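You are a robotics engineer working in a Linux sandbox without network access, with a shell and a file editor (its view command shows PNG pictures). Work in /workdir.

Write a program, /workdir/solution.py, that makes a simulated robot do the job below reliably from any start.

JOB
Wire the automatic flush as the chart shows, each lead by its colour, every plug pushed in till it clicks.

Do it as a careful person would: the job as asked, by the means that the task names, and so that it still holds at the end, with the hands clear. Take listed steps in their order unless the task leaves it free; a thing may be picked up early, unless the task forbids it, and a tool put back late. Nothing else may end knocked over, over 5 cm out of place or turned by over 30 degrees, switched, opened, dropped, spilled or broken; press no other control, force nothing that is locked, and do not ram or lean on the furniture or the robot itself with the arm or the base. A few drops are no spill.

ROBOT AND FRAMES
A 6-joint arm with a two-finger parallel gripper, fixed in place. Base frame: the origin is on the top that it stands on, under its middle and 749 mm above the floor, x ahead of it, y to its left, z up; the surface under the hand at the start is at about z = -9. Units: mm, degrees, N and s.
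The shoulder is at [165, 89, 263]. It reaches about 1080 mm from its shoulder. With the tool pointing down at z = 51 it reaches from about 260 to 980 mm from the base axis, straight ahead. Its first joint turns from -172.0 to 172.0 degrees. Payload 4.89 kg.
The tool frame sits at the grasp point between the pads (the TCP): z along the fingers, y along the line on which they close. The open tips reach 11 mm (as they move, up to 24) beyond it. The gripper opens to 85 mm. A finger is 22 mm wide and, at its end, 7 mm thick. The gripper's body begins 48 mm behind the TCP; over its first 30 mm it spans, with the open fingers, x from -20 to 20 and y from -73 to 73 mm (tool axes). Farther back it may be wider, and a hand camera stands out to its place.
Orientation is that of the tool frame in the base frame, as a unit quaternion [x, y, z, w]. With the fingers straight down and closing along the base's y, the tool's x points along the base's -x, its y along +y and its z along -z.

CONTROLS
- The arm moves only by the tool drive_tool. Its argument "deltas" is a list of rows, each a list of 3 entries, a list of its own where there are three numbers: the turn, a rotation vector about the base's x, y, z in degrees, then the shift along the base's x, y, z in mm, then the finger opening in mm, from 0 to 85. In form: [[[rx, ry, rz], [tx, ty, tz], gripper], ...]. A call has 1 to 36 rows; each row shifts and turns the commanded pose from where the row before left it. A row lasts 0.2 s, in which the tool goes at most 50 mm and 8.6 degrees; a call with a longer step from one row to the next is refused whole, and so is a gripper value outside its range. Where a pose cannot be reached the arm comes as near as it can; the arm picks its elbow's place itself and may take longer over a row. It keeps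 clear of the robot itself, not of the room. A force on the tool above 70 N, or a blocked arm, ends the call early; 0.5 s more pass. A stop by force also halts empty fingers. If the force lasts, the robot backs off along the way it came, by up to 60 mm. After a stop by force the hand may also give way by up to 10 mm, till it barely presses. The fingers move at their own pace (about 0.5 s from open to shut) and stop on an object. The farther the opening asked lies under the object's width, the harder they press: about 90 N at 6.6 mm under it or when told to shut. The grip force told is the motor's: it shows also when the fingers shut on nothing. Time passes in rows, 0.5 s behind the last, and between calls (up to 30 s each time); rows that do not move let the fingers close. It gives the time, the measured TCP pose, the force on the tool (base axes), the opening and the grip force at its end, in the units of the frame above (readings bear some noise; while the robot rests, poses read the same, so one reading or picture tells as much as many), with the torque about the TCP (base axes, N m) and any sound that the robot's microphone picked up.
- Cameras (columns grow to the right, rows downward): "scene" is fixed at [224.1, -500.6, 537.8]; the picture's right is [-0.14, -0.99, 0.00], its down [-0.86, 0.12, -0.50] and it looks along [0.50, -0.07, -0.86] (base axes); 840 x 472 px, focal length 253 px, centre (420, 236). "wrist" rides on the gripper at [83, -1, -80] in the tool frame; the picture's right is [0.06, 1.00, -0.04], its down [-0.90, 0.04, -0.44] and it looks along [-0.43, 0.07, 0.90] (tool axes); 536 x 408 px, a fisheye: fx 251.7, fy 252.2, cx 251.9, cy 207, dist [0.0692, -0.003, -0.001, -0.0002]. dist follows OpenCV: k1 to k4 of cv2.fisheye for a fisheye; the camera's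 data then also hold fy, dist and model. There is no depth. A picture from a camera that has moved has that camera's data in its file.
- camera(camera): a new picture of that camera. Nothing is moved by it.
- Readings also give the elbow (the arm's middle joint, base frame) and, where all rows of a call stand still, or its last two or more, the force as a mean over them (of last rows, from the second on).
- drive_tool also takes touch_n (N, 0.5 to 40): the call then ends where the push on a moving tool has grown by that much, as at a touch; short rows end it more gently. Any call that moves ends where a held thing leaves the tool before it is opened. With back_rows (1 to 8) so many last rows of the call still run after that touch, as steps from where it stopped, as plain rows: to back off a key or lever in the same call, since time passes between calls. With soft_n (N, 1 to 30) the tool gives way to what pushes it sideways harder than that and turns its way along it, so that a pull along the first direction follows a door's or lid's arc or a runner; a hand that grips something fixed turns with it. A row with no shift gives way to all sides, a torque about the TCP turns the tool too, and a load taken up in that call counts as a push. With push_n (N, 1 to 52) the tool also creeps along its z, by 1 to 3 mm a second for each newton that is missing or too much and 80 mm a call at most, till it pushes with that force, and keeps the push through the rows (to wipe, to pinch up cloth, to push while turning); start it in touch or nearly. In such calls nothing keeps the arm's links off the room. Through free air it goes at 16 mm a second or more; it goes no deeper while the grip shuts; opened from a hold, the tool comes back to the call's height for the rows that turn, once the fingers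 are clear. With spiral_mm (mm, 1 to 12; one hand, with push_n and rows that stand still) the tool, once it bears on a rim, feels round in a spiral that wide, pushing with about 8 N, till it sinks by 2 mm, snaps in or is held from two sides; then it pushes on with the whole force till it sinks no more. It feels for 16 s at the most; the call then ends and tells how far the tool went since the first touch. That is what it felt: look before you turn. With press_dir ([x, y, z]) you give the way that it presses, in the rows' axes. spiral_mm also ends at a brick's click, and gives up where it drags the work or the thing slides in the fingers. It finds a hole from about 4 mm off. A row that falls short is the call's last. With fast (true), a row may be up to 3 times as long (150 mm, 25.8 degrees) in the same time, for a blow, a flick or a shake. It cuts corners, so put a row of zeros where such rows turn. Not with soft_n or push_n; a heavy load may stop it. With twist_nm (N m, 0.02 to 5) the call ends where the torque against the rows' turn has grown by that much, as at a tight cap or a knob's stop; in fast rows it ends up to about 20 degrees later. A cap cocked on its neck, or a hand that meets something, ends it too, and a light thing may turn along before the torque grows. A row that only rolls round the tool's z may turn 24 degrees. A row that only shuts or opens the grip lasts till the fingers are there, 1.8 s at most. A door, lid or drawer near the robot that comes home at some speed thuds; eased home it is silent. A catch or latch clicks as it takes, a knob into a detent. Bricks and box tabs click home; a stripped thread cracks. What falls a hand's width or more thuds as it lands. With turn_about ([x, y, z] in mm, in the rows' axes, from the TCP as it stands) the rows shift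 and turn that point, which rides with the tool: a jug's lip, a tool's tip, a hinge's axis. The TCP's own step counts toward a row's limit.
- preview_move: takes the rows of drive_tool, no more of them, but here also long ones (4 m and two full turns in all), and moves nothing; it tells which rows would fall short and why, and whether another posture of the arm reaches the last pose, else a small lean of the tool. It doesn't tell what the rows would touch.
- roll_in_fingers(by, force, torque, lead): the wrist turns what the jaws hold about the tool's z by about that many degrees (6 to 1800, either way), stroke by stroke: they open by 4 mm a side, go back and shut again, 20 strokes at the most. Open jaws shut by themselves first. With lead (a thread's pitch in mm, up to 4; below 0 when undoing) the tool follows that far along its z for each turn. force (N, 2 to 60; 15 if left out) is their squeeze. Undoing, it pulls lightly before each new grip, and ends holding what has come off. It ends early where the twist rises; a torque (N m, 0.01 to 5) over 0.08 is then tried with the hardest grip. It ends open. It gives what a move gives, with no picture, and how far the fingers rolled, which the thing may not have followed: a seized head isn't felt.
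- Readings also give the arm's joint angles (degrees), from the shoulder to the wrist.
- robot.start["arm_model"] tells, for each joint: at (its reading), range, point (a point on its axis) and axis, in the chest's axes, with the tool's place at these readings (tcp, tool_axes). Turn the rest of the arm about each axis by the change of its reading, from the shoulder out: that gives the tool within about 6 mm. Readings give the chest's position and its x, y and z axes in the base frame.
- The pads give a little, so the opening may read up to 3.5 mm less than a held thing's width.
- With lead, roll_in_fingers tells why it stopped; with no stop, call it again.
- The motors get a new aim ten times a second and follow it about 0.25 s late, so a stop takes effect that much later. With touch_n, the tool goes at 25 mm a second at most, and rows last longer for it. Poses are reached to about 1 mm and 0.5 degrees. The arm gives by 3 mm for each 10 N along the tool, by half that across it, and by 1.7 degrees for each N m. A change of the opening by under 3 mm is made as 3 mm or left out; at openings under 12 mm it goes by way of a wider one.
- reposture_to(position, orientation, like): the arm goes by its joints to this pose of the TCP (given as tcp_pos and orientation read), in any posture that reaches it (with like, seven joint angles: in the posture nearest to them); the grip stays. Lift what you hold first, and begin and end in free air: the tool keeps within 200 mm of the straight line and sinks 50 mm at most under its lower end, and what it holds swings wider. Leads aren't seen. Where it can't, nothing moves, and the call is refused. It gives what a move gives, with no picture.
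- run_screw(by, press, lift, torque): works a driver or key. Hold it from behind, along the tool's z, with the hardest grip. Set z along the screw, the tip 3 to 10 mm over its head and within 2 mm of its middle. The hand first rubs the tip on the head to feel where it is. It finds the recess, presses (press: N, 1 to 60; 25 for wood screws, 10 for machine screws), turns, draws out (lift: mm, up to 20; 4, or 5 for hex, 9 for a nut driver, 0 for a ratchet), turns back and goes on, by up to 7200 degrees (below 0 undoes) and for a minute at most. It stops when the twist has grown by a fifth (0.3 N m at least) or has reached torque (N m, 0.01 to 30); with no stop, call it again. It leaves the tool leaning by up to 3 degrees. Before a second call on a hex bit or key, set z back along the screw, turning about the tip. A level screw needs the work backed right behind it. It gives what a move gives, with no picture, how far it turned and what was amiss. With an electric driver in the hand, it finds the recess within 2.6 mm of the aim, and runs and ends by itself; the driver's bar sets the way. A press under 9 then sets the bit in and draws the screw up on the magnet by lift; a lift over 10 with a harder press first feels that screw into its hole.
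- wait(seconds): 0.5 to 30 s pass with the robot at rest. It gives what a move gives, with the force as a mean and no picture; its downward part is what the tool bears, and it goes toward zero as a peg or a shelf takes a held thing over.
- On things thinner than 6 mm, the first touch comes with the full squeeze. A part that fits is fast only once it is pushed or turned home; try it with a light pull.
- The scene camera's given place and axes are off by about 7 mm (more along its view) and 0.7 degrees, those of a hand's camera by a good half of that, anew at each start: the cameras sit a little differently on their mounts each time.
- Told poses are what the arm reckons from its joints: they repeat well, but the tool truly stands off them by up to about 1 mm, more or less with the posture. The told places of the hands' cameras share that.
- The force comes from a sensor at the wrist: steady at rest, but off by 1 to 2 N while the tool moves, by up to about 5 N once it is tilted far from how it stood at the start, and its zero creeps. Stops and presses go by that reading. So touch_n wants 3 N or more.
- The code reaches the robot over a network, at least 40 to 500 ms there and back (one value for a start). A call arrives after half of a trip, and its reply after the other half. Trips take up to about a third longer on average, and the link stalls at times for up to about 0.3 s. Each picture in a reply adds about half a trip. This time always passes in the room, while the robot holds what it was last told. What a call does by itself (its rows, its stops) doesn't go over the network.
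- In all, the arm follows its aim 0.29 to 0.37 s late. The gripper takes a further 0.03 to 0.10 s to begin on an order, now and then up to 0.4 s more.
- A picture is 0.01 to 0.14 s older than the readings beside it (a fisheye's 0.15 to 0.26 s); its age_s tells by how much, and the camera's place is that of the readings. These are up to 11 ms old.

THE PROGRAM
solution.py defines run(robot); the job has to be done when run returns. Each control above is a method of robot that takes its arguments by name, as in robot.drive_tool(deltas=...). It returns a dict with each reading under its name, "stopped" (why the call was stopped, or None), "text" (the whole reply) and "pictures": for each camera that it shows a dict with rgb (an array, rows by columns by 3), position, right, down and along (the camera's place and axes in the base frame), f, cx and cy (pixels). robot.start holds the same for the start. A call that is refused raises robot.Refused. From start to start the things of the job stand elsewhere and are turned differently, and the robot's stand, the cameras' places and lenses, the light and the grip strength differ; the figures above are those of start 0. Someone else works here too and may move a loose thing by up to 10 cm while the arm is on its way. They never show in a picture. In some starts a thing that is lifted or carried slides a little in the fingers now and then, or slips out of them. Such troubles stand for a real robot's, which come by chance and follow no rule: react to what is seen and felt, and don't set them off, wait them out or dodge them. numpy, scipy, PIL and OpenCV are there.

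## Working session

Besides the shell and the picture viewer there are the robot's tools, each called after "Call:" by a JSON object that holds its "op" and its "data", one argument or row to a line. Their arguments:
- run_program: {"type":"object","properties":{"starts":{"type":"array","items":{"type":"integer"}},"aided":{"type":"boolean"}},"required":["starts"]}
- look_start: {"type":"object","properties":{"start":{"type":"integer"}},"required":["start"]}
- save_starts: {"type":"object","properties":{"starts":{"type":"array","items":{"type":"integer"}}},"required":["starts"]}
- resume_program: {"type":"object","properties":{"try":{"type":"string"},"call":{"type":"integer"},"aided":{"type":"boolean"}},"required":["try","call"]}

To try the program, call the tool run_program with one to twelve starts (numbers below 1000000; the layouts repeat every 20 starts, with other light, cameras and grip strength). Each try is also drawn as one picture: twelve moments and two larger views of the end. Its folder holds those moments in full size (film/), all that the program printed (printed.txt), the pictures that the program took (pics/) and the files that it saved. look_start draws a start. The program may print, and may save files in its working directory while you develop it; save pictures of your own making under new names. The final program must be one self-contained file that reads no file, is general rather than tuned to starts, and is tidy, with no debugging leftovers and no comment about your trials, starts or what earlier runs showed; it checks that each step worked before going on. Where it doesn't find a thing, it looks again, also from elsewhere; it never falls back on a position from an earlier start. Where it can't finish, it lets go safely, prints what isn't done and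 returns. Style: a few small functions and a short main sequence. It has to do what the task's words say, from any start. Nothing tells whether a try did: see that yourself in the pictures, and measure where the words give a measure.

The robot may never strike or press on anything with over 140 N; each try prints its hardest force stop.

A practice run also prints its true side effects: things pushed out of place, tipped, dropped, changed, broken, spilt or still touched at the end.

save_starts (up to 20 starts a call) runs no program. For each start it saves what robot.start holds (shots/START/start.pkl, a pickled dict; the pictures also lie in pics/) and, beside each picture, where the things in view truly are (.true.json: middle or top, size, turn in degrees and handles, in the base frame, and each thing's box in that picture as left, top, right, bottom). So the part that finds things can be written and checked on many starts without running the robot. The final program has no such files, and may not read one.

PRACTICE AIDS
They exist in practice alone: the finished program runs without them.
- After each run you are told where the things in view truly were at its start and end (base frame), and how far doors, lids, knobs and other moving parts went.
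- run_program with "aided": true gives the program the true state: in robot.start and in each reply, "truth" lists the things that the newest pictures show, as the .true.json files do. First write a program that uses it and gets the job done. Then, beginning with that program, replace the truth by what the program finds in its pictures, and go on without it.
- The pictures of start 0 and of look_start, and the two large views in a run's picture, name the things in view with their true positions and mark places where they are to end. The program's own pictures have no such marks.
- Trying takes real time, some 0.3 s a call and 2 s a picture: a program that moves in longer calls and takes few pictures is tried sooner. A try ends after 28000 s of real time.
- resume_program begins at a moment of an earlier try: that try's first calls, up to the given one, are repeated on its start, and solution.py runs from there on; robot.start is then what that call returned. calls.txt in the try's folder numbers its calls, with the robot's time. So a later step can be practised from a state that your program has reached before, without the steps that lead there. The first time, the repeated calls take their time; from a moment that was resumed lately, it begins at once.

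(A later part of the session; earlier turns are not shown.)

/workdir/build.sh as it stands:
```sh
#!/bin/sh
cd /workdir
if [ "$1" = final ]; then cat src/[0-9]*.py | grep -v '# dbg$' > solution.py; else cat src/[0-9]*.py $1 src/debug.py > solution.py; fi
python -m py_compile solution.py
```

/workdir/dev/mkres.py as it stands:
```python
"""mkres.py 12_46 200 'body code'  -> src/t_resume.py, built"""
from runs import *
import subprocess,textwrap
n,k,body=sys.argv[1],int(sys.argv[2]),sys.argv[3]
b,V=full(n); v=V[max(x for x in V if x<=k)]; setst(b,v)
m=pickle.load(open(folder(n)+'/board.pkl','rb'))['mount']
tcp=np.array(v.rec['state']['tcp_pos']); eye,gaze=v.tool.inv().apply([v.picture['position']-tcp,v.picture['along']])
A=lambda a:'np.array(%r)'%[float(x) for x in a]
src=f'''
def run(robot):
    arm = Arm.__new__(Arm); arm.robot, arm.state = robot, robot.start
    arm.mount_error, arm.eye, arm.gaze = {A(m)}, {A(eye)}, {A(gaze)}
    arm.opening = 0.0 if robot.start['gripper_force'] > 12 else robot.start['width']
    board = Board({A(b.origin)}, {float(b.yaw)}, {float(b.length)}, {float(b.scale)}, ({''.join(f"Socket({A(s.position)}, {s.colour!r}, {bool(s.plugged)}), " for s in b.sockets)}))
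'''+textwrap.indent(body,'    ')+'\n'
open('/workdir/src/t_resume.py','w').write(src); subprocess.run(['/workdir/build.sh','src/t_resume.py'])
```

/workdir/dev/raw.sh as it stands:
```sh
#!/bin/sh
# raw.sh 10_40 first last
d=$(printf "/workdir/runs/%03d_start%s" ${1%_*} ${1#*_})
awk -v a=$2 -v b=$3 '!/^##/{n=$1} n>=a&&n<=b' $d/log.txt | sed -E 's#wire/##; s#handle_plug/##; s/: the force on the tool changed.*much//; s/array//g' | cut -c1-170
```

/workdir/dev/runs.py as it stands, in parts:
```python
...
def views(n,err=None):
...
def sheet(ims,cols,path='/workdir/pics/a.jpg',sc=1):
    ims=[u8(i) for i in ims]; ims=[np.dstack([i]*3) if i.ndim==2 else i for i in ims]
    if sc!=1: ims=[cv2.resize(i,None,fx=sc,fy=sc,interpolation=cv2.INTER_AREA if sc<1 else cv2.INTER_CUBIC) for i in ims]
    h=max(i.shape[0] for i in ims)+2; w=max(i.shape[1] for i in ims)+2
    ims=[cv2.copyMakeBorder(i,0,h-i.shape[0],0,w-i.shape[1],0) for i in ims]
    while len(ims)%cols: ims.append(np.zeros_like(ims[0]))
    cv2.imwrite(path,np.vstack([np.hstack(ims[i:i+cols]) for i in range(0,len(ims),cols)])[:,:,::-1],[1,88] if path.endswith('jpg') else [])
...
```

View /workdir/pics/a.jpg

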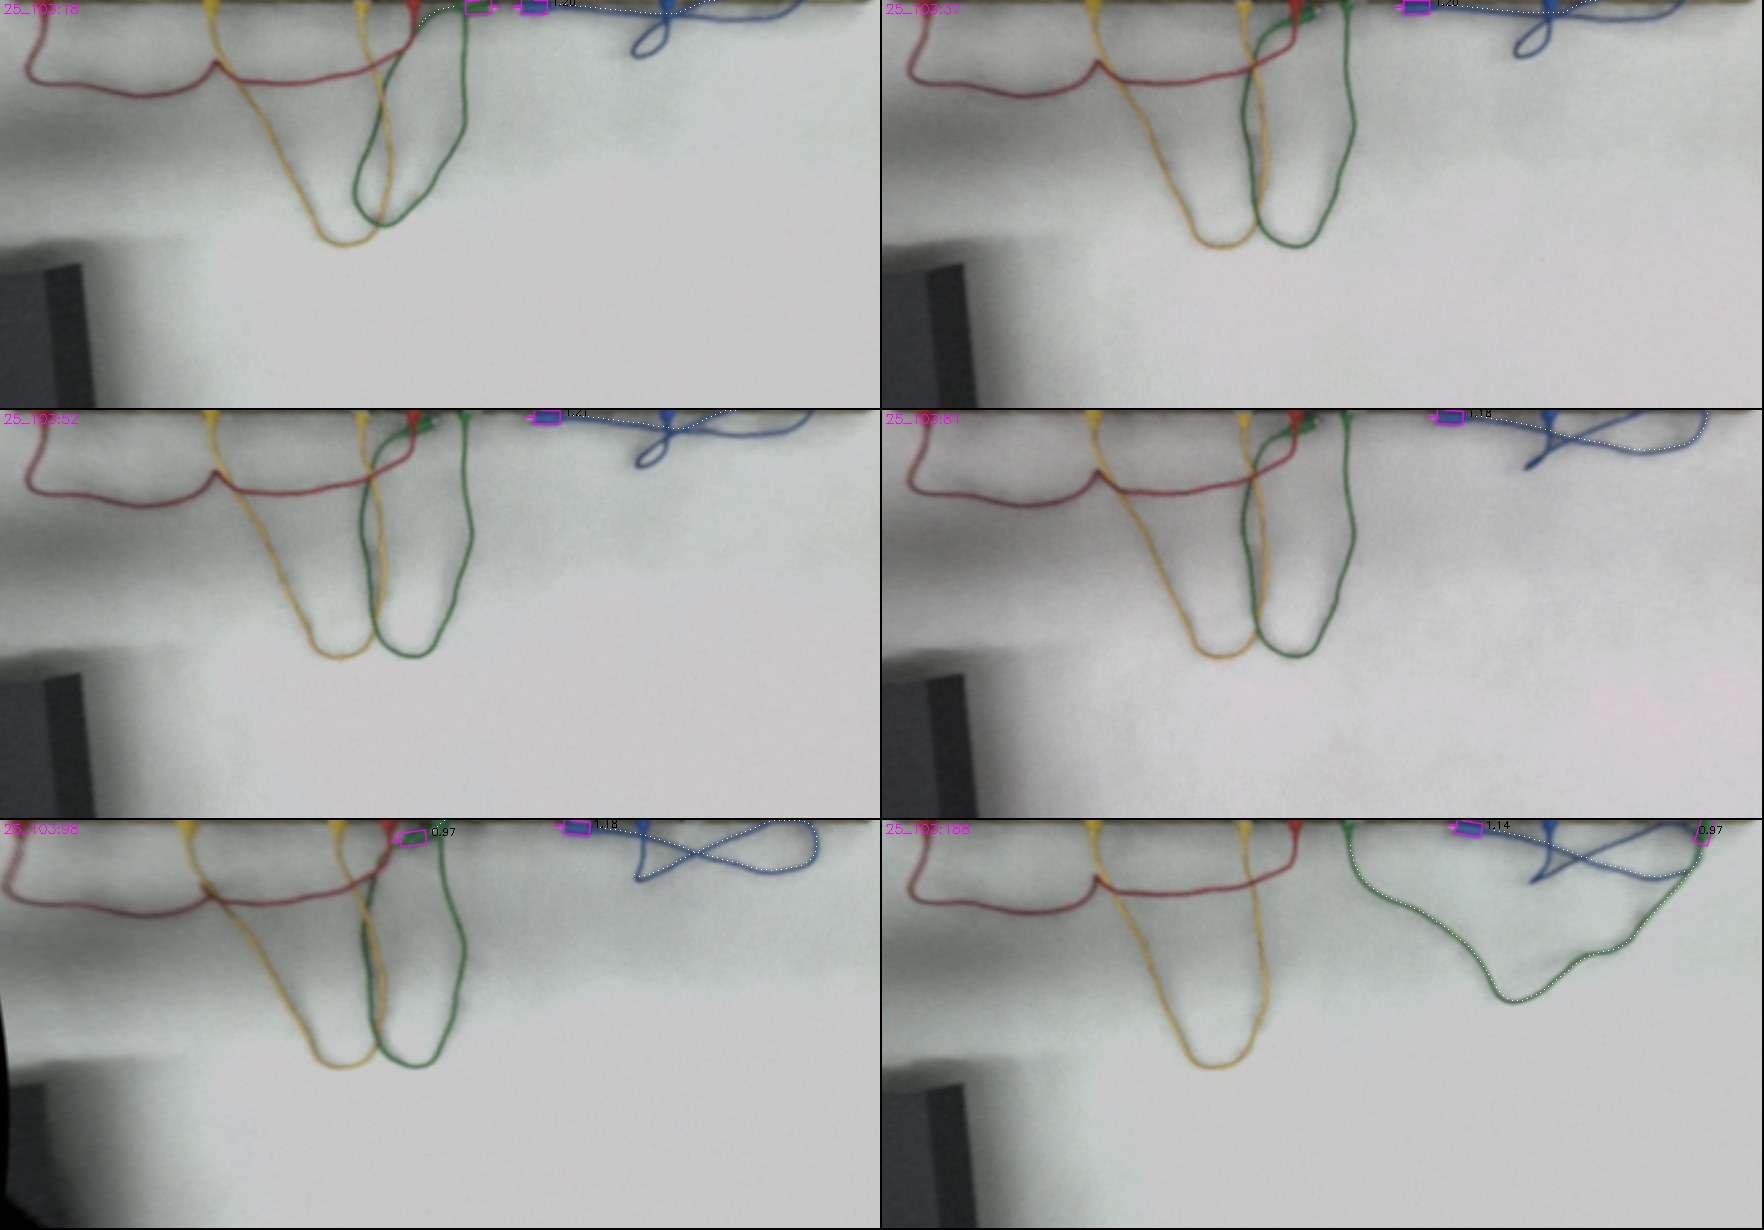

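```bash
cd /workdir/dev; for r in "9 11" "43 45" "58 60"; do ./raw.sh 25_103 $r | cut -c1-110; done; ./raw.sh 25_103 128 158 | cut -c1-150 | sed 's/plug_in.insert.//'; python mkres.py 24_103 277 'top = overview(arm, board)
plug = [p for p in top.plugs if p.colour == "blue"][0]
near, plug = close_up(arm, board, plug)
g = end_grasp(board, plug)
arm.opening, goal = g.width + GAP, g.position
arm.move(goal + 70 * UP, *g.angles); arm.move(goal + 15 * UP, *g.angles, within=1.0, touch_n=5)
arm.move(goal - 8 * UP, *g.angles, step=1.0, touch_n=4)
print("z", arm.position[2] - goal[2], g.width)
arm.grip(g.width + 1.5); arm.grip(g.width - 1.6); arm.look()
arm.shift(40 * board.axes[1] + 2 * UP, 4.0); arm.look()
arm.shift(30 * UP, 4.0); arm.look()
arm.grip(0.0); arm.look()'
```

```text
9 take/move 561.0 [341.0, -621.9, 51.4] q7 -75.3 F [-0.2, -0.5, -1.2] T  g 0 w 34.7  
10 take/move 563.5 [340.2, -622.0, 30.8] q7 -75.2 F [-0.2, -0.1, -0.6] T  g 0 w 34.7  
11 take/grip/shift 564.7 [340.1, -621.9, 33.1] q7 -75.8 F [-1.04, 1.46, 3.8] T  g 32 w 0.0  
43 take/move 630.4 [338.9, -633.5, 50.4] q7 -75.6 F [-0.1, -0.5, -1.2] T  g 0 w 34.7  
44 take/move 632.6 [338.9, -633.3, 30.3] q7 -76.2 F [0.1, -0.1, -1.0] T  g 0 w 34.7  
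45 take/grip/shift 634.4 [338.5, -633.6, 33.1] q7 -76.2 F [-0.88, 1.22, 3.89] T  g 32 w 0.0 stopped in row 1: 
58 take/move 660.1 [337.4, -645.9, 50.7] q7 -75.7 F [0.7, -0.5, -1.6] T  g 0 w 33.9  
59 take/move 662.6 [338.2, -645.3, 31.1] q7 -76.0 F [-0.2, -0.5, -1.4] T  g 0 w 33.9  
60 take/grip/shift 663.6 [338.2, -645.7, 33.2] q7 -76.1 F [-1.02, 0.58, 2.72] T  g 30 w 0.0  
128 PIC 17 plug_in/look
## nose -0.25 depth 19.80503178874832 roll -15 seat [349.89  21.6   68.49]
129 plug_in/move 826.4 [294.6, -887.4, 84.9] q7 -77.4 F [-1.3, -1.1, 0.3] T  g 39 w 13.1  
130 move 827.8 [296.5, -888.8, 67.0] q7 -77.3 F [-0.5, -1.5, 0.4] T  g 40 w 13.1  
131 move 828.6 [296.6, -887.1, 66.2] q7 -77.3 F [-0.9, -1.4, 0.5] T  g 40 w 13.1  
132 push_home/shift 830.9 [307.5, -888.2, 67.0] q7 -76.6 F [0.7, -1.2, 0.7] T [-5.7, -0.0, -15.3] g 40 w 13.1 stopped in row 8 a 
133 push_home/nudge 832.3 [307.5, -888.3, 67.0] q7 -76.5 F [-5.4, 0.1, 2.6] T [-5.8, -0.1, -15.0] g 40 w 13.1  
134 push_home/nudge 833.8 [307.6, -888.4, 67.2] q7 -76.4 F [-11.1, 3.2, 2.4] T [-5.7, -0.3, -14.7] g 40 w 13.1  
135 push_home/nudge 835.2 [307.7, -888.4, 67.3] q7 -76.3 F [-15.7, 4.0, 2.7] T [-5.8, -0.6, -14.7] g 39 w 13.1  
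136 push_home/nudge 836.7 [308.3, -888.5, 66.8] q7 -76.4 F [-21.5, 1.9, 1.0] T [-5.9, -0.0, -15.3] g 39 w 13.1  
## push False force 20.8 touch [349.25  27.64  68.89] end [349.46  26.82  68.69] pitch 0
137 push_home/nudge 838.2 [308.2, -888.6, 66.8] q7 -76.6 F [-1.7, 2.4, 1.3] T [-5.7, 0.1, -15.1] g 40 w 13.1  
138 shift 840.2 [282.5, -886.5, 66.1] q7 -78.1 F [-0.1, -1.0, -0.3] T  g 40 w 13.1  
139 move 841.5 [296.9, -887.5, 69.4] q7 -77.2 F [-0.9, -0.8, 0.1] T  g 40 w 13.1  
140 push_home/shift 843.5 [305.5, -888.6, 69.8] q7 -76.6 F [-1.2, -1.0, 0.5] T [-5.8, -0.2, -14.9] g 40 w 13.1 stopped in row 7 a 
141 push_home/nudge 845.0 [307.7, -888.1, 68.5] q7 -76.5 F [-1.5, 0.5, -0.6] T [-5.8, -0.2, -15.1] g 40 w 13.1  
142 push_home/nudge 846.5 [307.7, -888.2, 68.4] q7 -76.5 F [-6.9, 2.0, -1.1] T [-5.8, -0.1, -15.0] g 40 w 13.1  
143 push_home/nudge 847.9 [308.4, -888.0, 68.4] q7 -76.3 F [-12.7, 1.9, 0.6] T [-6.0, -0.2, -15.1] g 40 w 13.1  
144 push_home/nudge 849.4 [308.4, -888.1, 68.5] q7 -76.4 F [-17.1, 3.9, 1.4] T [-5.7, -0.4, -14.9] g 40 w 13.1  
145 push_home/nudge 850.8 [308.4, -888.2, 68.4] q7 -76.4 F [-23.1, 2.9, -0.8] T [-5.8, -0.2, -14.9] g 40 w 13.1  
146 push_home/nudge 852.3 [309.1, -888.4, 68.5] q7 -76.4 F [-28.2, 6.4, 2.3] T [-5.7, -0.3, -14.9] g 40 w 13.1  
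147 push_home/nudge 853.8 [310.4, -888.4, 68.5] q7 -76.2 F [-30.8, 5.2, 1.7] T [-5.9, -0.1, -15.3] g 40 w 12.8  
148 push_home/nudge 855.2 [311.8, -888.3, 69.1] q7 -76.2 F [-33.4, 1.7, 0.2] T [-5.8, -0.0, -15.3] g 40 w 12.8  
149 push_home/nudge 856.7 [313.7, -888.5, 69.1] q7 -75.9 F [-36.8, 4.3, 2.4] T [-6.0, -0.1, -14.9] g 39 w 12.8  
150 push_home/nudge 858.1 [315.4, -888.6, 69.3] q7 -75.8 F [-38.5, 5.0, 1.0] T [-6.0, -0.1, -14.7] g 39 w 12.8  
151 push_home/nudge 859.6 [318.4, -888.9, 68.9] q7 -76.1 F [-37.4, 3.4, 0.8] T [-5.6, 0.2, -15.0] g 40 w 12.8  
152 push_home/nudge 861.0 [321.3, -889.4, 69.0] q7 -76.0 F [-38.1, 1.4, 0.4] T [-5.4, 0.0, -15.1] g 39 w 12.8  
## push False force 37.2 touch [349.84  29.59  71.69] end [349.06  13.79  70.89] pitch 0
153 push_home/nudge 862.5 [321.3, -889.3, 69.0] q7 -75.9 F [-4.2, -1.9, 0.2] T [-5.6, 0.2, -15.2] g 40 w 12.8  
154 let_go/grip/shift 863.6 [321.8, -889.2, 68.0] q7 -75.9 F [-0.99, -1.0, 0.6] T  g 0 w 22.7  
155 let_go/shift 866.2 [322.0, -889.5, 118.5] q7 -75.9 F [-0.7, -1.4, 0.0] T  g 0 w 22.7  
156 let_go/grip/shift 867.5 [322.0, -889.4, 118.3] q7 -75.9 F [-0.64, -1.38, 0.02] T  g 0 w 69.6  
157 let_go/shift 875.3 [322.2, -888.8, 298.2] q7 -75.9 F [-0.7, -1.0, 0.5] T  g 0 w 69.6  
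158 press_from_behind/take/move 876.6 [289.7, -887.3, 185.8] q7 -78.0 F [0.0, -1.1, 0.8] T  g 0 w 16.8  
```

Call:
{"op": "resume_program", "data": {
  "try": "024_start103",
  "call": 276
}}

```text
start 103: the program ran to its end; ended at 573 s after 18 calls; force stops 0; side effects: fs blue lead b is still touched; picture: runs/026_start103/film.png
truly, at the start (base frame, mm): yellow lead middle [82.0, -628.0, 1.0]; yellow plug middle [142.0, -497.0, 5.0], turned -59.0 degrees; yellow plug middle [244.0, -602.0, 5.0], turned -92.0 degrees; red lead middle [93.0, -313.0, 1.0]; red plug middle [74.0, -465.0, 5.0], turned 16.0 degrees; red plug middle [123.0, -444.0, 5.0], turned -7.0 degrees; green lead middle [336.0, -317.0, 1.0]; green plug middle [298.0, -413.0, 5.0], turned -19.0 degrees; green plug middle [294.0, -477.0, 5.0], turned 134.0 degrees; blue lead middle [294.0, -774.0, 1.0]; blue plug middle [257.0, -632.0, 5.0], turned -163.0 degrees; blue plug middle [351.0, -634.0, 5.0], turned -10.0 degrees
truly, at the end (base frame, mm): yellow lead middle [236.0, -418.0, 18.0]; yellow plug middle [377.0, -338.0, 47.0], turned -91.0 degrees; yellow plug middle [364.0, -473.0, 47.0], turned -90.0 degrees; red lead middle [314.0, -316.0, 29.0]; red plug middle [392.0, -189.0, 48.0], turned -91.0 degrees; red plug middle [359.0, -519.0, 47.0], turned -96.0 degrees; green lead middle [251.0, -504.0, 11.0]; green plug middle [355.0, -565.0, 48.0], turned 79.0 degrees; green plug middle [359.0, -578.0, 5.0], turned -4.0 degrees; blue lead middle [321.0, -766.0, 22.0]; blue plug middle [336.0, -746.0, 47.0], turned 108.0 degrees; blue plug middle [316.0, -620.0, 36.0], turned 175.0 degrees; wiring chart middle [594.0, -476.0, 127.0], turned -87.0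 degrees
```

```bash
cd /workdir/dev; cut -c1-130 ../runs/026_start103/log.txt | tail -18; python -c "
from runs import *
sheet([v.rgb[130:400,130:400] for v in views('26_103')[-4:]],4,sc=1.6)"
```

```text
3 PIC 0 overview/look_from/look
## seen [('blue', 83.0, 7.0, 90, 1.2)]
4 close_up/look_from/move 554.5 [317.3, -621.1, 142.9] q7 -73.3 F [0.3, 0.1, 0.3] T  g 0 w 22.7  
5 close_up/look_from/shift 555.4 [316.9, -621.3, 143.3] q7 -73.4 F [0.3, -0.12, 0.16] T  g 0 w 22.7  
6 PIC 1 close_up/look_from/look
7 move 557.3 [340.3, -621.7, 100.5] q7 -75.9 F [0.6, -0.3, -0.8] T  g 0 w 34.7  
8 move 560.2 [340.4, -622.4, 45.8] q7 -75.3 F [-0.7, 0.5, -1.0] T  g 0 w 34.7  
9 move 564.6 [340.5, -622.8, 28.3] q7 -75.4 F [0.1, -0.4, 0.0] T  g 0 w 34.7 stopped in row 19: the force on the tool changed by a
## z -2.2664569119541227 25.18682370614025
10 grip/shift 565.7 [340.2, -623.1, 29.4] q7 -75.4 F [-0.6, 0.0, 1.18] T  g 4 w 25.9  
11 grip/shift 566.6 [340.2, -623.0, 29.5] q7 -75.4 F [-0.59, 0.47, 1.22] T  g 17 w 25.9  
12 PIC 2 look
13 shift 569.5 [301.1, -618.4, 30.2] q7 -79.0 F [0.5, -0.2, -1.2] T  g 17 w 25.9  
14 PIC 3 look
15 shift 571.9 [301.0, -618.2, 61.2] q7 -79.0 F [-0.1, 0.0, -1.6] T  g 18 w 25.9  
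16 PIC 4 look
17 grip/shift 573.1 [301.0, -618.3, 61.1] q7 -79.0 F [0.29, 0.09, -1.66] T  g 38 w 25.9  
18 PIC 5 look
```

View /workdir/pics/a.jpg

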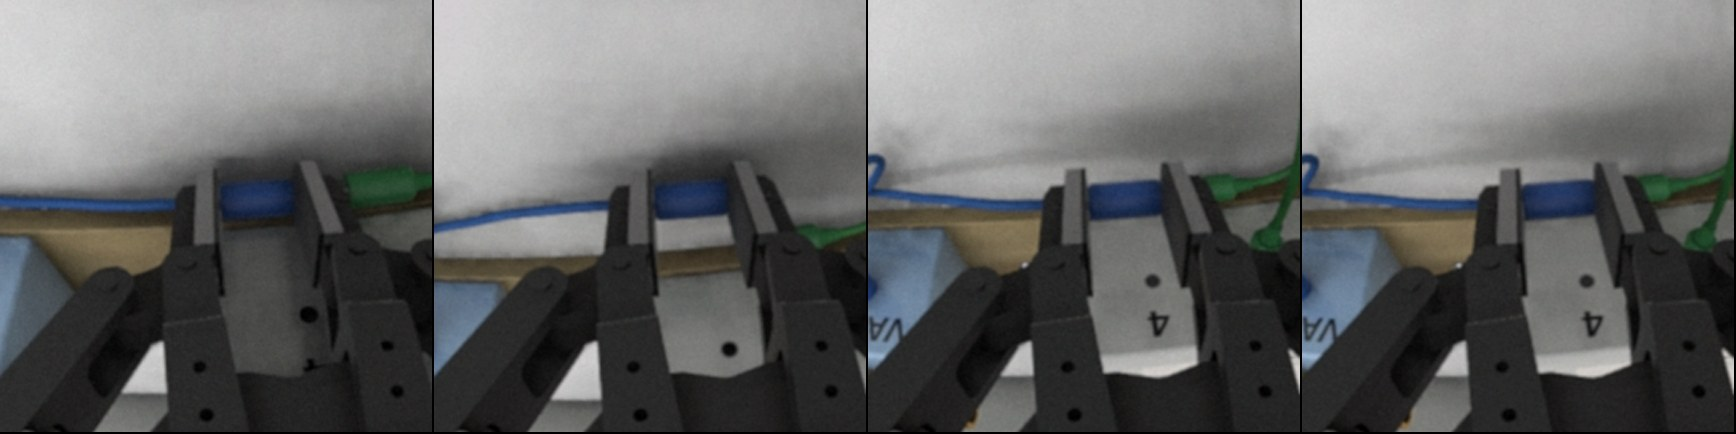

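```bash
cd /workdir/dev; for n in 24_115 23_76 24_106 23_62 24_103 24_119 23_74 24_109 23_78 24_113 23_65 24_107 24_100 23_77 23_68 24_110 23_61 23_72 23_64; do d=$(printf "../runs/%03d_start%s" ${n%_*} ${n#*_}); echo "$n g$(grep take/grip $d/log.txt | head -1 | sed 's/.* g //; s/ w.*//') $(python sm.py $n | grep -oE "(OK|miss)\([^)]*\)" | sed -E 's/ [-0-9.]+,[-0-9.]+ / /; s/\.[0-9]//g; s/OK//' | tr '\n' ' ')"; done
```

```text
24_115 g21 (14N 26>20) (16N 27>20) (14N 27>21) (13N 26>20) (10N 25>20) (15N 27>20) (16N 25>19) (16N 28>21) 
23_76 g23 (20N 26>20) (13N 27>21) (20N 27>21) (19N 28>20) (20N 28>20) (16N 27>21) (20N 27>20) (16N 27>21) 
24_106 g30 (18N 30>20) (18N 30>21) (31N 29>20) (18N 29>19) (26N 28>21) (18N 27>20) (25N 28>20) (20N 28>20) 
23_62 g33 (21N 29>20) (22N 31>21) (23N 30>21) (21N 27>19) (25N 30>20) (21N 28>21) (22N 27>21) (22N 27>20) 
24_103 g40 (14N 26>20) (19N 26>20) (16N 27>21) (13N 29>22) (18N 28>20) (17N 29>20) 
24_119 g40 (12N 31>21) (12N 31>22) (13N 28>21) (9N 29>20) (5N 29>21) (15N 30>22) (5N 28>21) (15N 27>23) 
23_74 g40 (25N 30>22) (22N 28>21) (20N 28>20) (24N 30>21) (24N 29>21) (22N 30>22) (24N 29>21) (23N 29>21) 
24_109 g51 (10N 29>21) (17N 31>22) (12N 29>21) (8N 32>22) (17N 31>21) (22N 29>21) (20N 30>20) (18N 31>21) 
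23_78 g52 (11N 29>21) (9N 26>20) (15N 27>21) (49N 30>21 p1) (19N 29>21) (10N 29>21) (10N 26>21) (11N 27>21) 
24_113 g60 (18N 28>20) (20N 28>20) (15N 29>20) (30N 28>20) (19N 30>20) (29N 30>20) (24N 29>21) (22N 29>21) 
23_65 g65 (30N 29>20) (20N 27>20) (33N 29>20) (21N 30>21) (38N 29>21) (24N 29>21) (33N 28>19) (27N 27>20) 
24_107 g70 (7N 28>19) (11N 28>20) (10N 30>21) (8N 26>21) (13N 26>20) (8N 30>20) (11N 29>20) (8N 30>20) 
24_100 g74 (14N 26>21) (25N 29>20) (10N 26>22) (8N 27>22) (12N 29>21) (9N 27>22) (11N 30>21) (15N 28>22) 
23_77 g77 (18N 31>21) (15N 31>21) (20N 30>22) (19N 28>21) (18N 27>20) (17N 31>22) miss(17N 29>29) miss(22N 29>29) miss(56N 28>26 p25) miss(16N 26>26) miss(20N 25>25) miss(21N 24>23) (18N 28>20) (15N 27>21) 
23_68 g77 (12N 27>21) (13N 29>20) (14N 30>20) (13N 30>20) (13N 29>19) (53N 28>23 p13) (14N 27>21) (15N 28>21) 
24_110 g84 (11N 30>21) (15N 29>20) (20N 31>22) (15N 30>21) (14N 27>21) (15N 28>22) (18N 30>20) (12N 31>22) 
23_61 g88 (20N 27>20) (18N 27>21) (20N 29>21) (19N 27>20) (23N 28>20) (13N 27>21) (25N 28>19) (25N 30>20) 
23_72 g88 (5N 25>21) (10N 31>21) (8N 29>20) (10N 31>23) (10N 29>20) (8N 31>22) (8N 26>21) (8N 25>21) 
23_64 g90 (8N 24>19) (5N 24>21) (9N 29>20) (11N 22>18) (10N 26>22) (9N 31>22) (8N 31>21) (17N 32>21) 
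```

```bash
cd /workdir && cat build.sh && wc -l src/*.py && cat src/10_base.py src/60_grasp.py
```

```text
#!/bin/sh
cd /workdir
if [ "$1" = final ]; then cat src/[0-9]*.py | grep -v '# dbg$' > solution.py; else cat src/[0-9]*.py $1 src/debug.py > solution.py; fi
python -m py_compile solution.py
  226 src/10_base.py
   74 src/20_board.py
   93 src/30_sockets.py
   77 src/40_chart.py
  203 src/50_leads.py
  143 src/60_grasp.py
  141 src/70_insert.py
   75 src/80_main.py
   36 src/debug.py
   16 src/t_probe.py
   18 src/t_resume.py
   12 src/t_survey.py
   21 src/t_wedge.py
 1135 total
"""Wire the automatic flush: find the board, read the chart, plug in every lead until it clicks."""
from collections import defaultdict
from contextlib import suppress
from dataclasses import dataclass, replace
from functools import cache, partial
from itertools import permutations, product

import cv2
import numpy as np
from scipy import ndimage
from scipy.optimize import least_squares
from scipy.spatial.transform import Rotation

UP = np.array([0.0, 0.0, 1.0])
# Hue, its spread, and the saturation at which a pixel counts fully.
COLOURS = {"red": (0, 22, 0.42), "yellow": (48, 22, 0.46), "green": (138, 42, 0.33), "blue": (222, 32, 0.42)}
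# A plug's proportions, in mm at a port spacing of 48 mm.
PORT_SPACING, RADIUS, HALF_BODY, PIN, RELIEF, CORD = 48.0, 7.0, 13.0, 9.0, 10.3, 4.0


class Stuck(Exception):
    """The job cannot go on."""


def heading(degrees):
    return np.array([np.cos(np.radians(degrees)), np.sin(np.radians(degrees)), 0.0])


def bearing(vector):
    return float(np.degrees(np.arctan2(vector[1], vector[0])))


def wrap(degrees):
    return (degrees + 180.0) % 360.0 - 180.0


def unit(vectors):
    return vectors / (np.linalg.norm(vectors, axis=-1, keepdims=True) + 1e-9)


def at_height(point, z):
    return np.array([point[0], point[1], z], float)


# ---------------------------------------------------------------- the arm

FINGERS_DOWN = Rotation.from_euler("y", 180, degrees=True)
FIRST_AXIS = np.array([60.0, 0.0, 263.0])
SIDE_OFFSET, WRIST_OFFSET, HAND_LENGTH, ARM_LENGTH = 133.0, 100.0, 242.0, 817.0
WRIST_LIMIT, MAST_SIDES = 172.0, (-106.0, 50.0)


def attitude(yaw, pitch=0.0, roll=0.0):
    """Tool facing `yaw` with the camera behind it; pitch swings the fingers ahead, roll to the left."""
    return Rotation.from_euler("ZXY", [yaw, roll, -pitch], degrees=True) * FINGERS_DOWN


def posture(position, angles):
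    """The first joint's angle at a pose, and how much length the arm has to spare there."""
    wrist = position - attitude(*angles).apply(UP) * HAND_LENGTH - FIRST_AXIS
    ahead = np.sqrt(max(wrist[0] ** 2 + wrist[1] ** 2 - SIDE_OFFSET ** 2, 1.0))
    return bearing(wrist) - bearing([ahead, SIDE_OFFSET]), ARM_LENGTH - np.hypot(ahead - WRIST_OFFSET, wrist[2])


def leeway(position, angles=(0, 0, 0)):
    """Roughly how far a pose lies inside the arm's reach; below 0 outside it."""
    first_joint, spare = posture(position, angles)
    return min(7 * (first_joint - MAST_SIDES[0]), 7 * (MAST_SIDES[1] - first_joint), spare - 10, 620 - spare)


def tip_length(opening):
    """How far the finger tips reach beyond the TCP."""
    return float(np.sqrt(57.5 ** 2 - (opening / 2 - 5.5) ** 2) - 32.7)


class Arm:
    def __init__(self, robot):
        self.robot, self.state = robot, robot.start
        self.opening = 85.0
        self.mount_error = np.zeros(6)
        camera = robot.start["pictures"]["wrist"]
        self.eye, self.gaze = self.rotation.inv().apply([camera["position"] - self.position, camera["along"]])

    @property
    def position(self):
        return np.array(self.state["tcp_pos"], float)

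    @property
    def rotation(self):
        return Rotation.from_quat(self.state["orientation"])

    @property
    def angles(self):
        """Yaw, pitch and roll; the yaw counts whole turns as the last joint does."""
        yaw, roll, pitch = (self.rotation * FINGERS_DOWN.inv()).as_euler("ZXY", degrees=True)
        joints = self.state["joint angles"]
        return np.array([joints[0] - joints[-1] + wrap(yaw - joints[0] + joints[-1]), -pitch, roll])

    @property
    def force(self):
        return np.array(self.state.get("mean force", self.state["ft_force"]), float)

    @property
    def holding(self):
        return self.opening == 0 and self.state["width"] > 0.2

    @property
    def heard_click(self):
        return any(sound in str(self.state.get("heard")) for sound in ("snap", "click"))

    def drive(self, steps, **options):
        rows = [[[float(a) for a in turn], [float(a) for a in shift], float(self.opening)] for turn, shift in steps]
        for first in range(0, len(rows), 36):
            self.state = self.robot.drive_tool(deltas=rows[first:first + 36], **options)
            if self.state["stopped"]:
                return False
        return True

    def shift(self, offset, step=25.0, **options):
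        count = max(1, int(np.ceil(np.linalg.norm(offset) / step)))
        return self.drive([(np.zeros(3), np.asarray(offset) / count)] * count, **options)

    def nudge(self, turn, offset):
        return self.drive([(turn.as_rotvec(degrees=True) / 4, offset / 4)] * 4)

    def grip(self, opening):
        self.opening = opening
        self.shift(np.zeros(3))
        return self.state["width"]

    def move(self, position, yaw, pitch=0.0, roll=0.0, step=45.0, within=3.0, **options):
        """Go straight to a pose, turning the way that the last joint allows."""
        middle = posture(position, (yaw, pitch, roll))[0]
        goal = np.array([middle + np.clip(wrap(yaw - middle), -WRIST_LIMIT, WRIST_LIMIT), pitch, roll])
        for _ in range(3):
            start, offset = self.angles, position - self.position
            count = int(max(np.linalg.norm(offset) / step, np.abs(goal - start).sum() / 8.4)) + 1
            way = [attitude(*angles) for angles in np.linspace(start, goal, count + 1)]
            if not self.drive([((b * a.inv()).as_rotvec(degrees=True), offset / count)
                               for a, b in zip(way, way[1:])], **options):
                return False
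            if np.linalg.norm(position - self.position) < within:
                return True
        return np.linalg.norm(position - self.position) < 3.0

    def look(self):
        return View(self.robot.camera(camera="wrist")["pictures"]["wrist"], self.rotation, self.mount_error)

    def look_from(self, position, yaw, pitch=0.0, roll=0.0):
        """A picture from a pose, or from as near to it as the arm reaches."""
        while posture(position, (yaw, pitch, roll))[1] < 15:
            position = position - 10 * heading(bearing(position - FIRST_AXIS))
        self.move(position, yaw, pitch, roll)
        self.shift(np.zeros(3))
        return self.look()

    def look_at(self, target, distance, yaw, pitch=0.0, roll=0.0):
        return self.look_from(target - attitude(yaw, pitch, roll).apply(self.eye + distance * self.gaze),
                              yaw, pitch, roll)


# ---------------------------------------------------------------- pictures

class View:
    """A white-balanced fisheye picture and the place that it was taken from."""

    def __init__(self, picture, tool, mount_error):
        self.picture, self.tool = picture, tool
        self.focal = np.array([picture["f"], picture["fy"]])
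        self.centre = np.array([picture["cx"], picture["cy"]])
        rgb = np.asarray(picture["rgb"], np.float32)
        grey = rgb.mean(axis=2)
        self.rgb = rgb / np.median(rgb[grey >= np.percentile(grey, 65)], axis=0)
        self.correct(mount_error)

    def correct(self, mount_error):
        """Allow for the camera sitting off its told place: a shift and a turn in the tool's axes."""
        told = Rotation.from_matrix(np.array([self.picture[name] for name in ("right", "down", "along")]).T)
        self.position = self.picture["position"] + self.tool.apply(mount_error[:3])
        self.axes = (Rotation.from_rotvec(self.tool.apply(mount_error[3:]), degrees=True) * told).as_matrix()

    def stretch(self, angle):
        return 1 + sum(k * angle ** (2 * n + 2) for n, k in enumerate(self.picture["dist"]))

    def project(self, points):
        local = (points - self.position) @ self.axes
        radius = np.hypot(local[..., 0], local[..., 1]) + 1e-9
        angle = np.minimum(np.arctan2(radius, local[..., 2]), 1.6)
        return self.centre + self.focal * local[..., :2] * (angle * self.stretch(angle) / radius)[..., None]

    def ray(self, pixels):
        flat = (pixels - self.centre) / self.focal
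        angle = radius = np.linalg.norm(flat, axis=-1, keepdims=True) + 1e-9
        for _ in range(8):
            angle = radius / self.stretch(angle)
        return np.concatenate([flat * np.sin(angle) / radius, np.cos(angle)], axis=-1) @ self.axes.T

    def on_plane(self, pixel, point, normal):
        ray = self.ray(pixel)
        return self.position + ray * ((point - self.position) @ normal) / (ray @ normal)

    def sample(self, points, image=None):
        """The picture's values at a grid of points."""
        pixels = self.project(points).astype(np.float32)
        return cv2.remap(self.rgb if image is None else image, pixels[..., 0], pixels[..., 1], cv2.INTER_LINEAR)


def grid(origin, across, down, columns, rows):
    return origin + columns[None, :, None] * across + rows[:, None, None] * down


def span(half, step):
    return np.arange(-half, half + step / 2, step)


def hue_and_saturation(rgb):
    hue = cv2.cvtColor(rgb, cv2.COLOR_RGB2HSV)[..., 0]
    return hue, np.ptp(rgb, axis=2) / (rgb.max(axis=2) + 0.06)


def colour_masks(rgb, floor=0.5):
    hue, saturation = hue_and_saturation(rgb)
    return {colour: np.clip(1.5 * saturation / full - floor, 0, 1) * (np.abs(wrap(hue - middle)) < spread)
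            for colour, (middle, spread, full) in COLOURS.items()}


# ---------------------------------------------------------------- taking hold

GAP = 9.0  # how much wider than a plug the fingers open
NOSE = 21.5  # how far a plug's body stands out ahead of the TCP, so that the hand clears the cases
# The corners of the fingers, knuckles, gripper, camera and wrist in the tool's axes, from the finger tips.
HAND = np.array([(x, side * y, -z) for side in (-1, 1) for ends, y, z in (
    ((-11, 11), 19, 0), ((-20, 20), 44, 45), ((-20, 20), 60, 75), ((-20, 20), 68, 100), ((-38, 103), 22, 88),
    ((-50, 50), 50, 270)) for x in ends], float)
LEANS = sorted(product((0, 12, -12, 25, -25), (0, 7, -7, 14, -14)), key=lambda lean: abs(lean[0]) + 2 * abs(lean[1]))


@dataclass
class Grasp:
    """Only a firm grasp is fit for plugging in; `cord` is the way from the fingers to the plug."""
    tips: np.ndarray
    angles: tuple
    width: float
    firm: bool = False
    cord: float = 0.0
    effort: float = 0.0

    @property
    def position(self):
        return self.tips - attitude(*self.angles).apply(UP) * tip_length(self.width)


def hand_fits(board, grasp):
    """Whether the arm gets there, with the hand clear of the cases and of the plugs that stand in them."""
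    _, out, up = board.local(grasp.tips + attitude(*grasp.angles).apply(HAND)).T
    if np.any(out < np.interp(up, (88, 100, 155, 165), (3, -9, -9, -70))):
        return False
    axes = np.array([heading(grasp.angles[0]), heading(grasp.angles[0] + 90)])
    standing = [socket.position + out * board.axes[1] for socket in used_sockets(board) for out in (15, 40)]
    half_hand = 28, max(52, 45 + grasp.width / 2)
    return (leeway(grasp.position, grasp.angles) > 0
            and not any(np.all(np.abs(axes @ (point - grasp.tips)) < half_hand) for point in standing))


def firm_grasp(top, plug):
    """An upright grasp, deep on the plug's body; None unless the plug lies free."""
    board, width = top.board, 2 * RADIUS * top.board.scale
    tips = at_height(plug.centre - (NOSE - HALF_BODY * board.scale) * heading(plug.yaw), board.origin[2] + 1.6)
    grasp = Grasp(tips, (plug.yaw, 0, 0), width, firm=True)
    clutter = top.beside(top.coloured + top.others(plug), tips, plug.yaw, (-12, 28), (width / 2 + 2.5, width / 2 + 13))
    return grasp if clutter < 6 and hand_fits(board, grasp) else None


def holds(top, plug):
    """Upright grasps on the plug's upper half, above any loose cords, and along its own cord."""
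    width, others, tethered = 2 * RADIUS * top.board.scale, top.others(plug), top.tethered()
    covered = top.beside(top.coloured - top.masks[plug.colour], plug.centre, plug.yaw, (-12, 12), (0.5, 4)) > 5
    for ahead in (0, -7, 7, -13, 13) if plug.likeness else ():
        tips = at_height(plug.centre + ahead * heading(plug.yaw), top.board.origin[2] + CORD + 0.3)
        fenced = top.beside(tethered, tips, plug.yaw, (-18, 15), (width / 2 + 3, width / 2 + 14)) > 11
        if top.beside(others, tips, plug.yaw, (-12, 13), (width / 2, width / 2 + 13)) < 3:
            yield Grasp(tips, (plug.yaw, 0, 0), width, effort=abs(ahead) + 250 * covered + 130 * fenced)
    clutter = top.coloured + others
    for point, yaw, length in top.cord(plug):
        crowded = top.beside(clutter, point, yaw, (-12, 13), (6, 17)) > 11
        if length >= 40:
            yield Grasp(point + 0.3 * UP, (yaw + 180, 0, 0), CORD, cord=length, effort=length + 330 * crowded)


def end_grasp(board, plug):
    """A grasp on the two ends of a plug's body, above its pin and cord, for a plug that lies along the board."""
    yaw = board.yaw + (plug.yaw - board.yaw) % 180 - 90
    tips = at_height(plug.centre - 8.5 * heading(yaw), board.origin[2] + 1.3 * RADIUS * board.scale)
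    return Grasp(tips, (yaw, 14, 0), 2 * HALF_BODY * board.scale, effort=140)


def leanings(grasp):
    """A grasp and, if it is upright, the same with the hand turned round or leaning, the least lean first."""
    yield grasp
    for (pitch, roll), turn in () if grasp.angles[1] else product(LEANS, (0, 180)):
        yield replace(grasp, tips=grasp.tips + 11 * abs(np.sin(np.radians(pitch))) * UP,
                      angles=(grasp.angles[0] + turn, pitch, roll / (2 if grasp.cord or abs(pitch) > 20 else 1)))


def times_near(point, tried):
    return sum(np.linalg.norm(point - other) < 25 for other in tried)


def loose_grasp(top, plug, tried):
    """The easiest grasp that will do to move a plug, away from places tried in vain."""
    grasps = list(holds(top, plug))
    if plug.likeness and top.board.local(plug.centre)[1] < 40:
        grasps.append(end_grasp(top.board, plug))
    for grasp in grasps:
        grasp.effort += 150 * times_near(grasp.tips, tried) + 150 * (leeway(grasp.position) < 0)
    return next((leaning for grasp in sorted(grasps, key=lambda grasp: grasp.effort)
                 for leaning in leanings(grasp) if hand_fits(top.board, leaning)), None)


def take(arm, grasp):
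    """Lower the open fingers with care and shut them; True if they hold something of the right width."""
    arm.opening, goal = max(grasp.width + GAP, 17.0), grasp.position
    if (arm.move(goal + 120 * UP, *grasp.angles) and arm.move(goal + 70 * UP, *grasp.angles)
            and arm.move(goal + 20 * UP, *grasp.angles, within=1.5, touch_n=5)):
        arm.move(goal, *grasp.angles, step=2.5, within=1.2, touch_n=4)
    slack = 1.3 if grasp.firm else 4.0
    return abs(arm.position[2] - goal[2]) < slack and abs(arm.grip(0.0) - grasp.width) < slack and arm.holding


def free_place(top, plug, grasp):
    """Where to bring the TCP so that the plug, which trails behind the fingers, comes to lie in the open."""
    board, hand = top.board, grasp.position - at_height(grasp.tips, top.points[0, 0, 2])
    places = top.points[130:390:12, 130:-130:12].reshape(-1, 3)
    ways = np.linalg.norm(places - plug.centre, axis=1) + 1e-6
    ends = plug.centre + (places - plug.centre) * np.clip(1 - grasp.cord / ways, 0, 1)[:, None]
    crossed = top.at(top.tethered(but=plug.colour), np.linspace(grasp.tips, places, 150)).max(axis=0)
    room = top.room()
    merit = (np.minimum(top.at(room, ends), 40) + np.minimum(top.at(room, places), 25) - 20 * crossed
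             + np.minimum(board.local(ends)[:, 1], 130) - 0.06 * ways
             + np.interp([leeway(place + hand) for place in places], (0, 30, 80), (-1000, -50, 0)))
    for socket in used_sockets(board, plug.colour):
        merit -= 2 * np.clip(np.linalg.norm(places - socket.position, axis=1) + grasp.cord + 100 - LEAD, 0, None)
    return places[merit.argmax()] + hand


def lay_down(arm, place, angles, pull=6):
    """Lift what the fingers hold over the hanging cords to a place, or as far as it will go, and lower it there."""
    arm.move(at_height(arm.position, place[2] + 60), *arm.angles, touch_n=pull)
    arm.move(at_height(place, arm.position[2]), *angles, touch_n=pull)
    if arm.holding and arm.move(at_height(arm.position, place[2] + 12), *arm.angles, touch_n=6):
        arm.move(at_height(arm.position, place[2] + 1), *arm.angles, step=2.5, touch_n=4)


def let_go(arm, board):
    """Open the fingers and rise with care; where a cord hangs on to them, give it slack and tip it off."""
    if not arm.opening:
        arm.grip(max(arm.state["width"], 2 * RADIUS * board.scale) + GAP)
    arm.shift(50 * UP, touch_n=5)
    if board.local(arm.position)[1] > 85 or abs(wrap(arm.angles[0] - board.yaw)) < 2:
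        arm.grip(70.0)
    for swing in (0, 70, -70, 0):
        if arm.shift(UP * (300 - board.local(arm.position)[2]), touch_n=5):
            return
        right, out, up = board.local(arm.position)
        arm.move(board.point(right, max(out - 50, 90), max(up - 40, 110)), board.yaw + swing, 25, touch_n=12)
        arm.grip(85.0)
    raise Stuck("a cord has caught on the hand")
```

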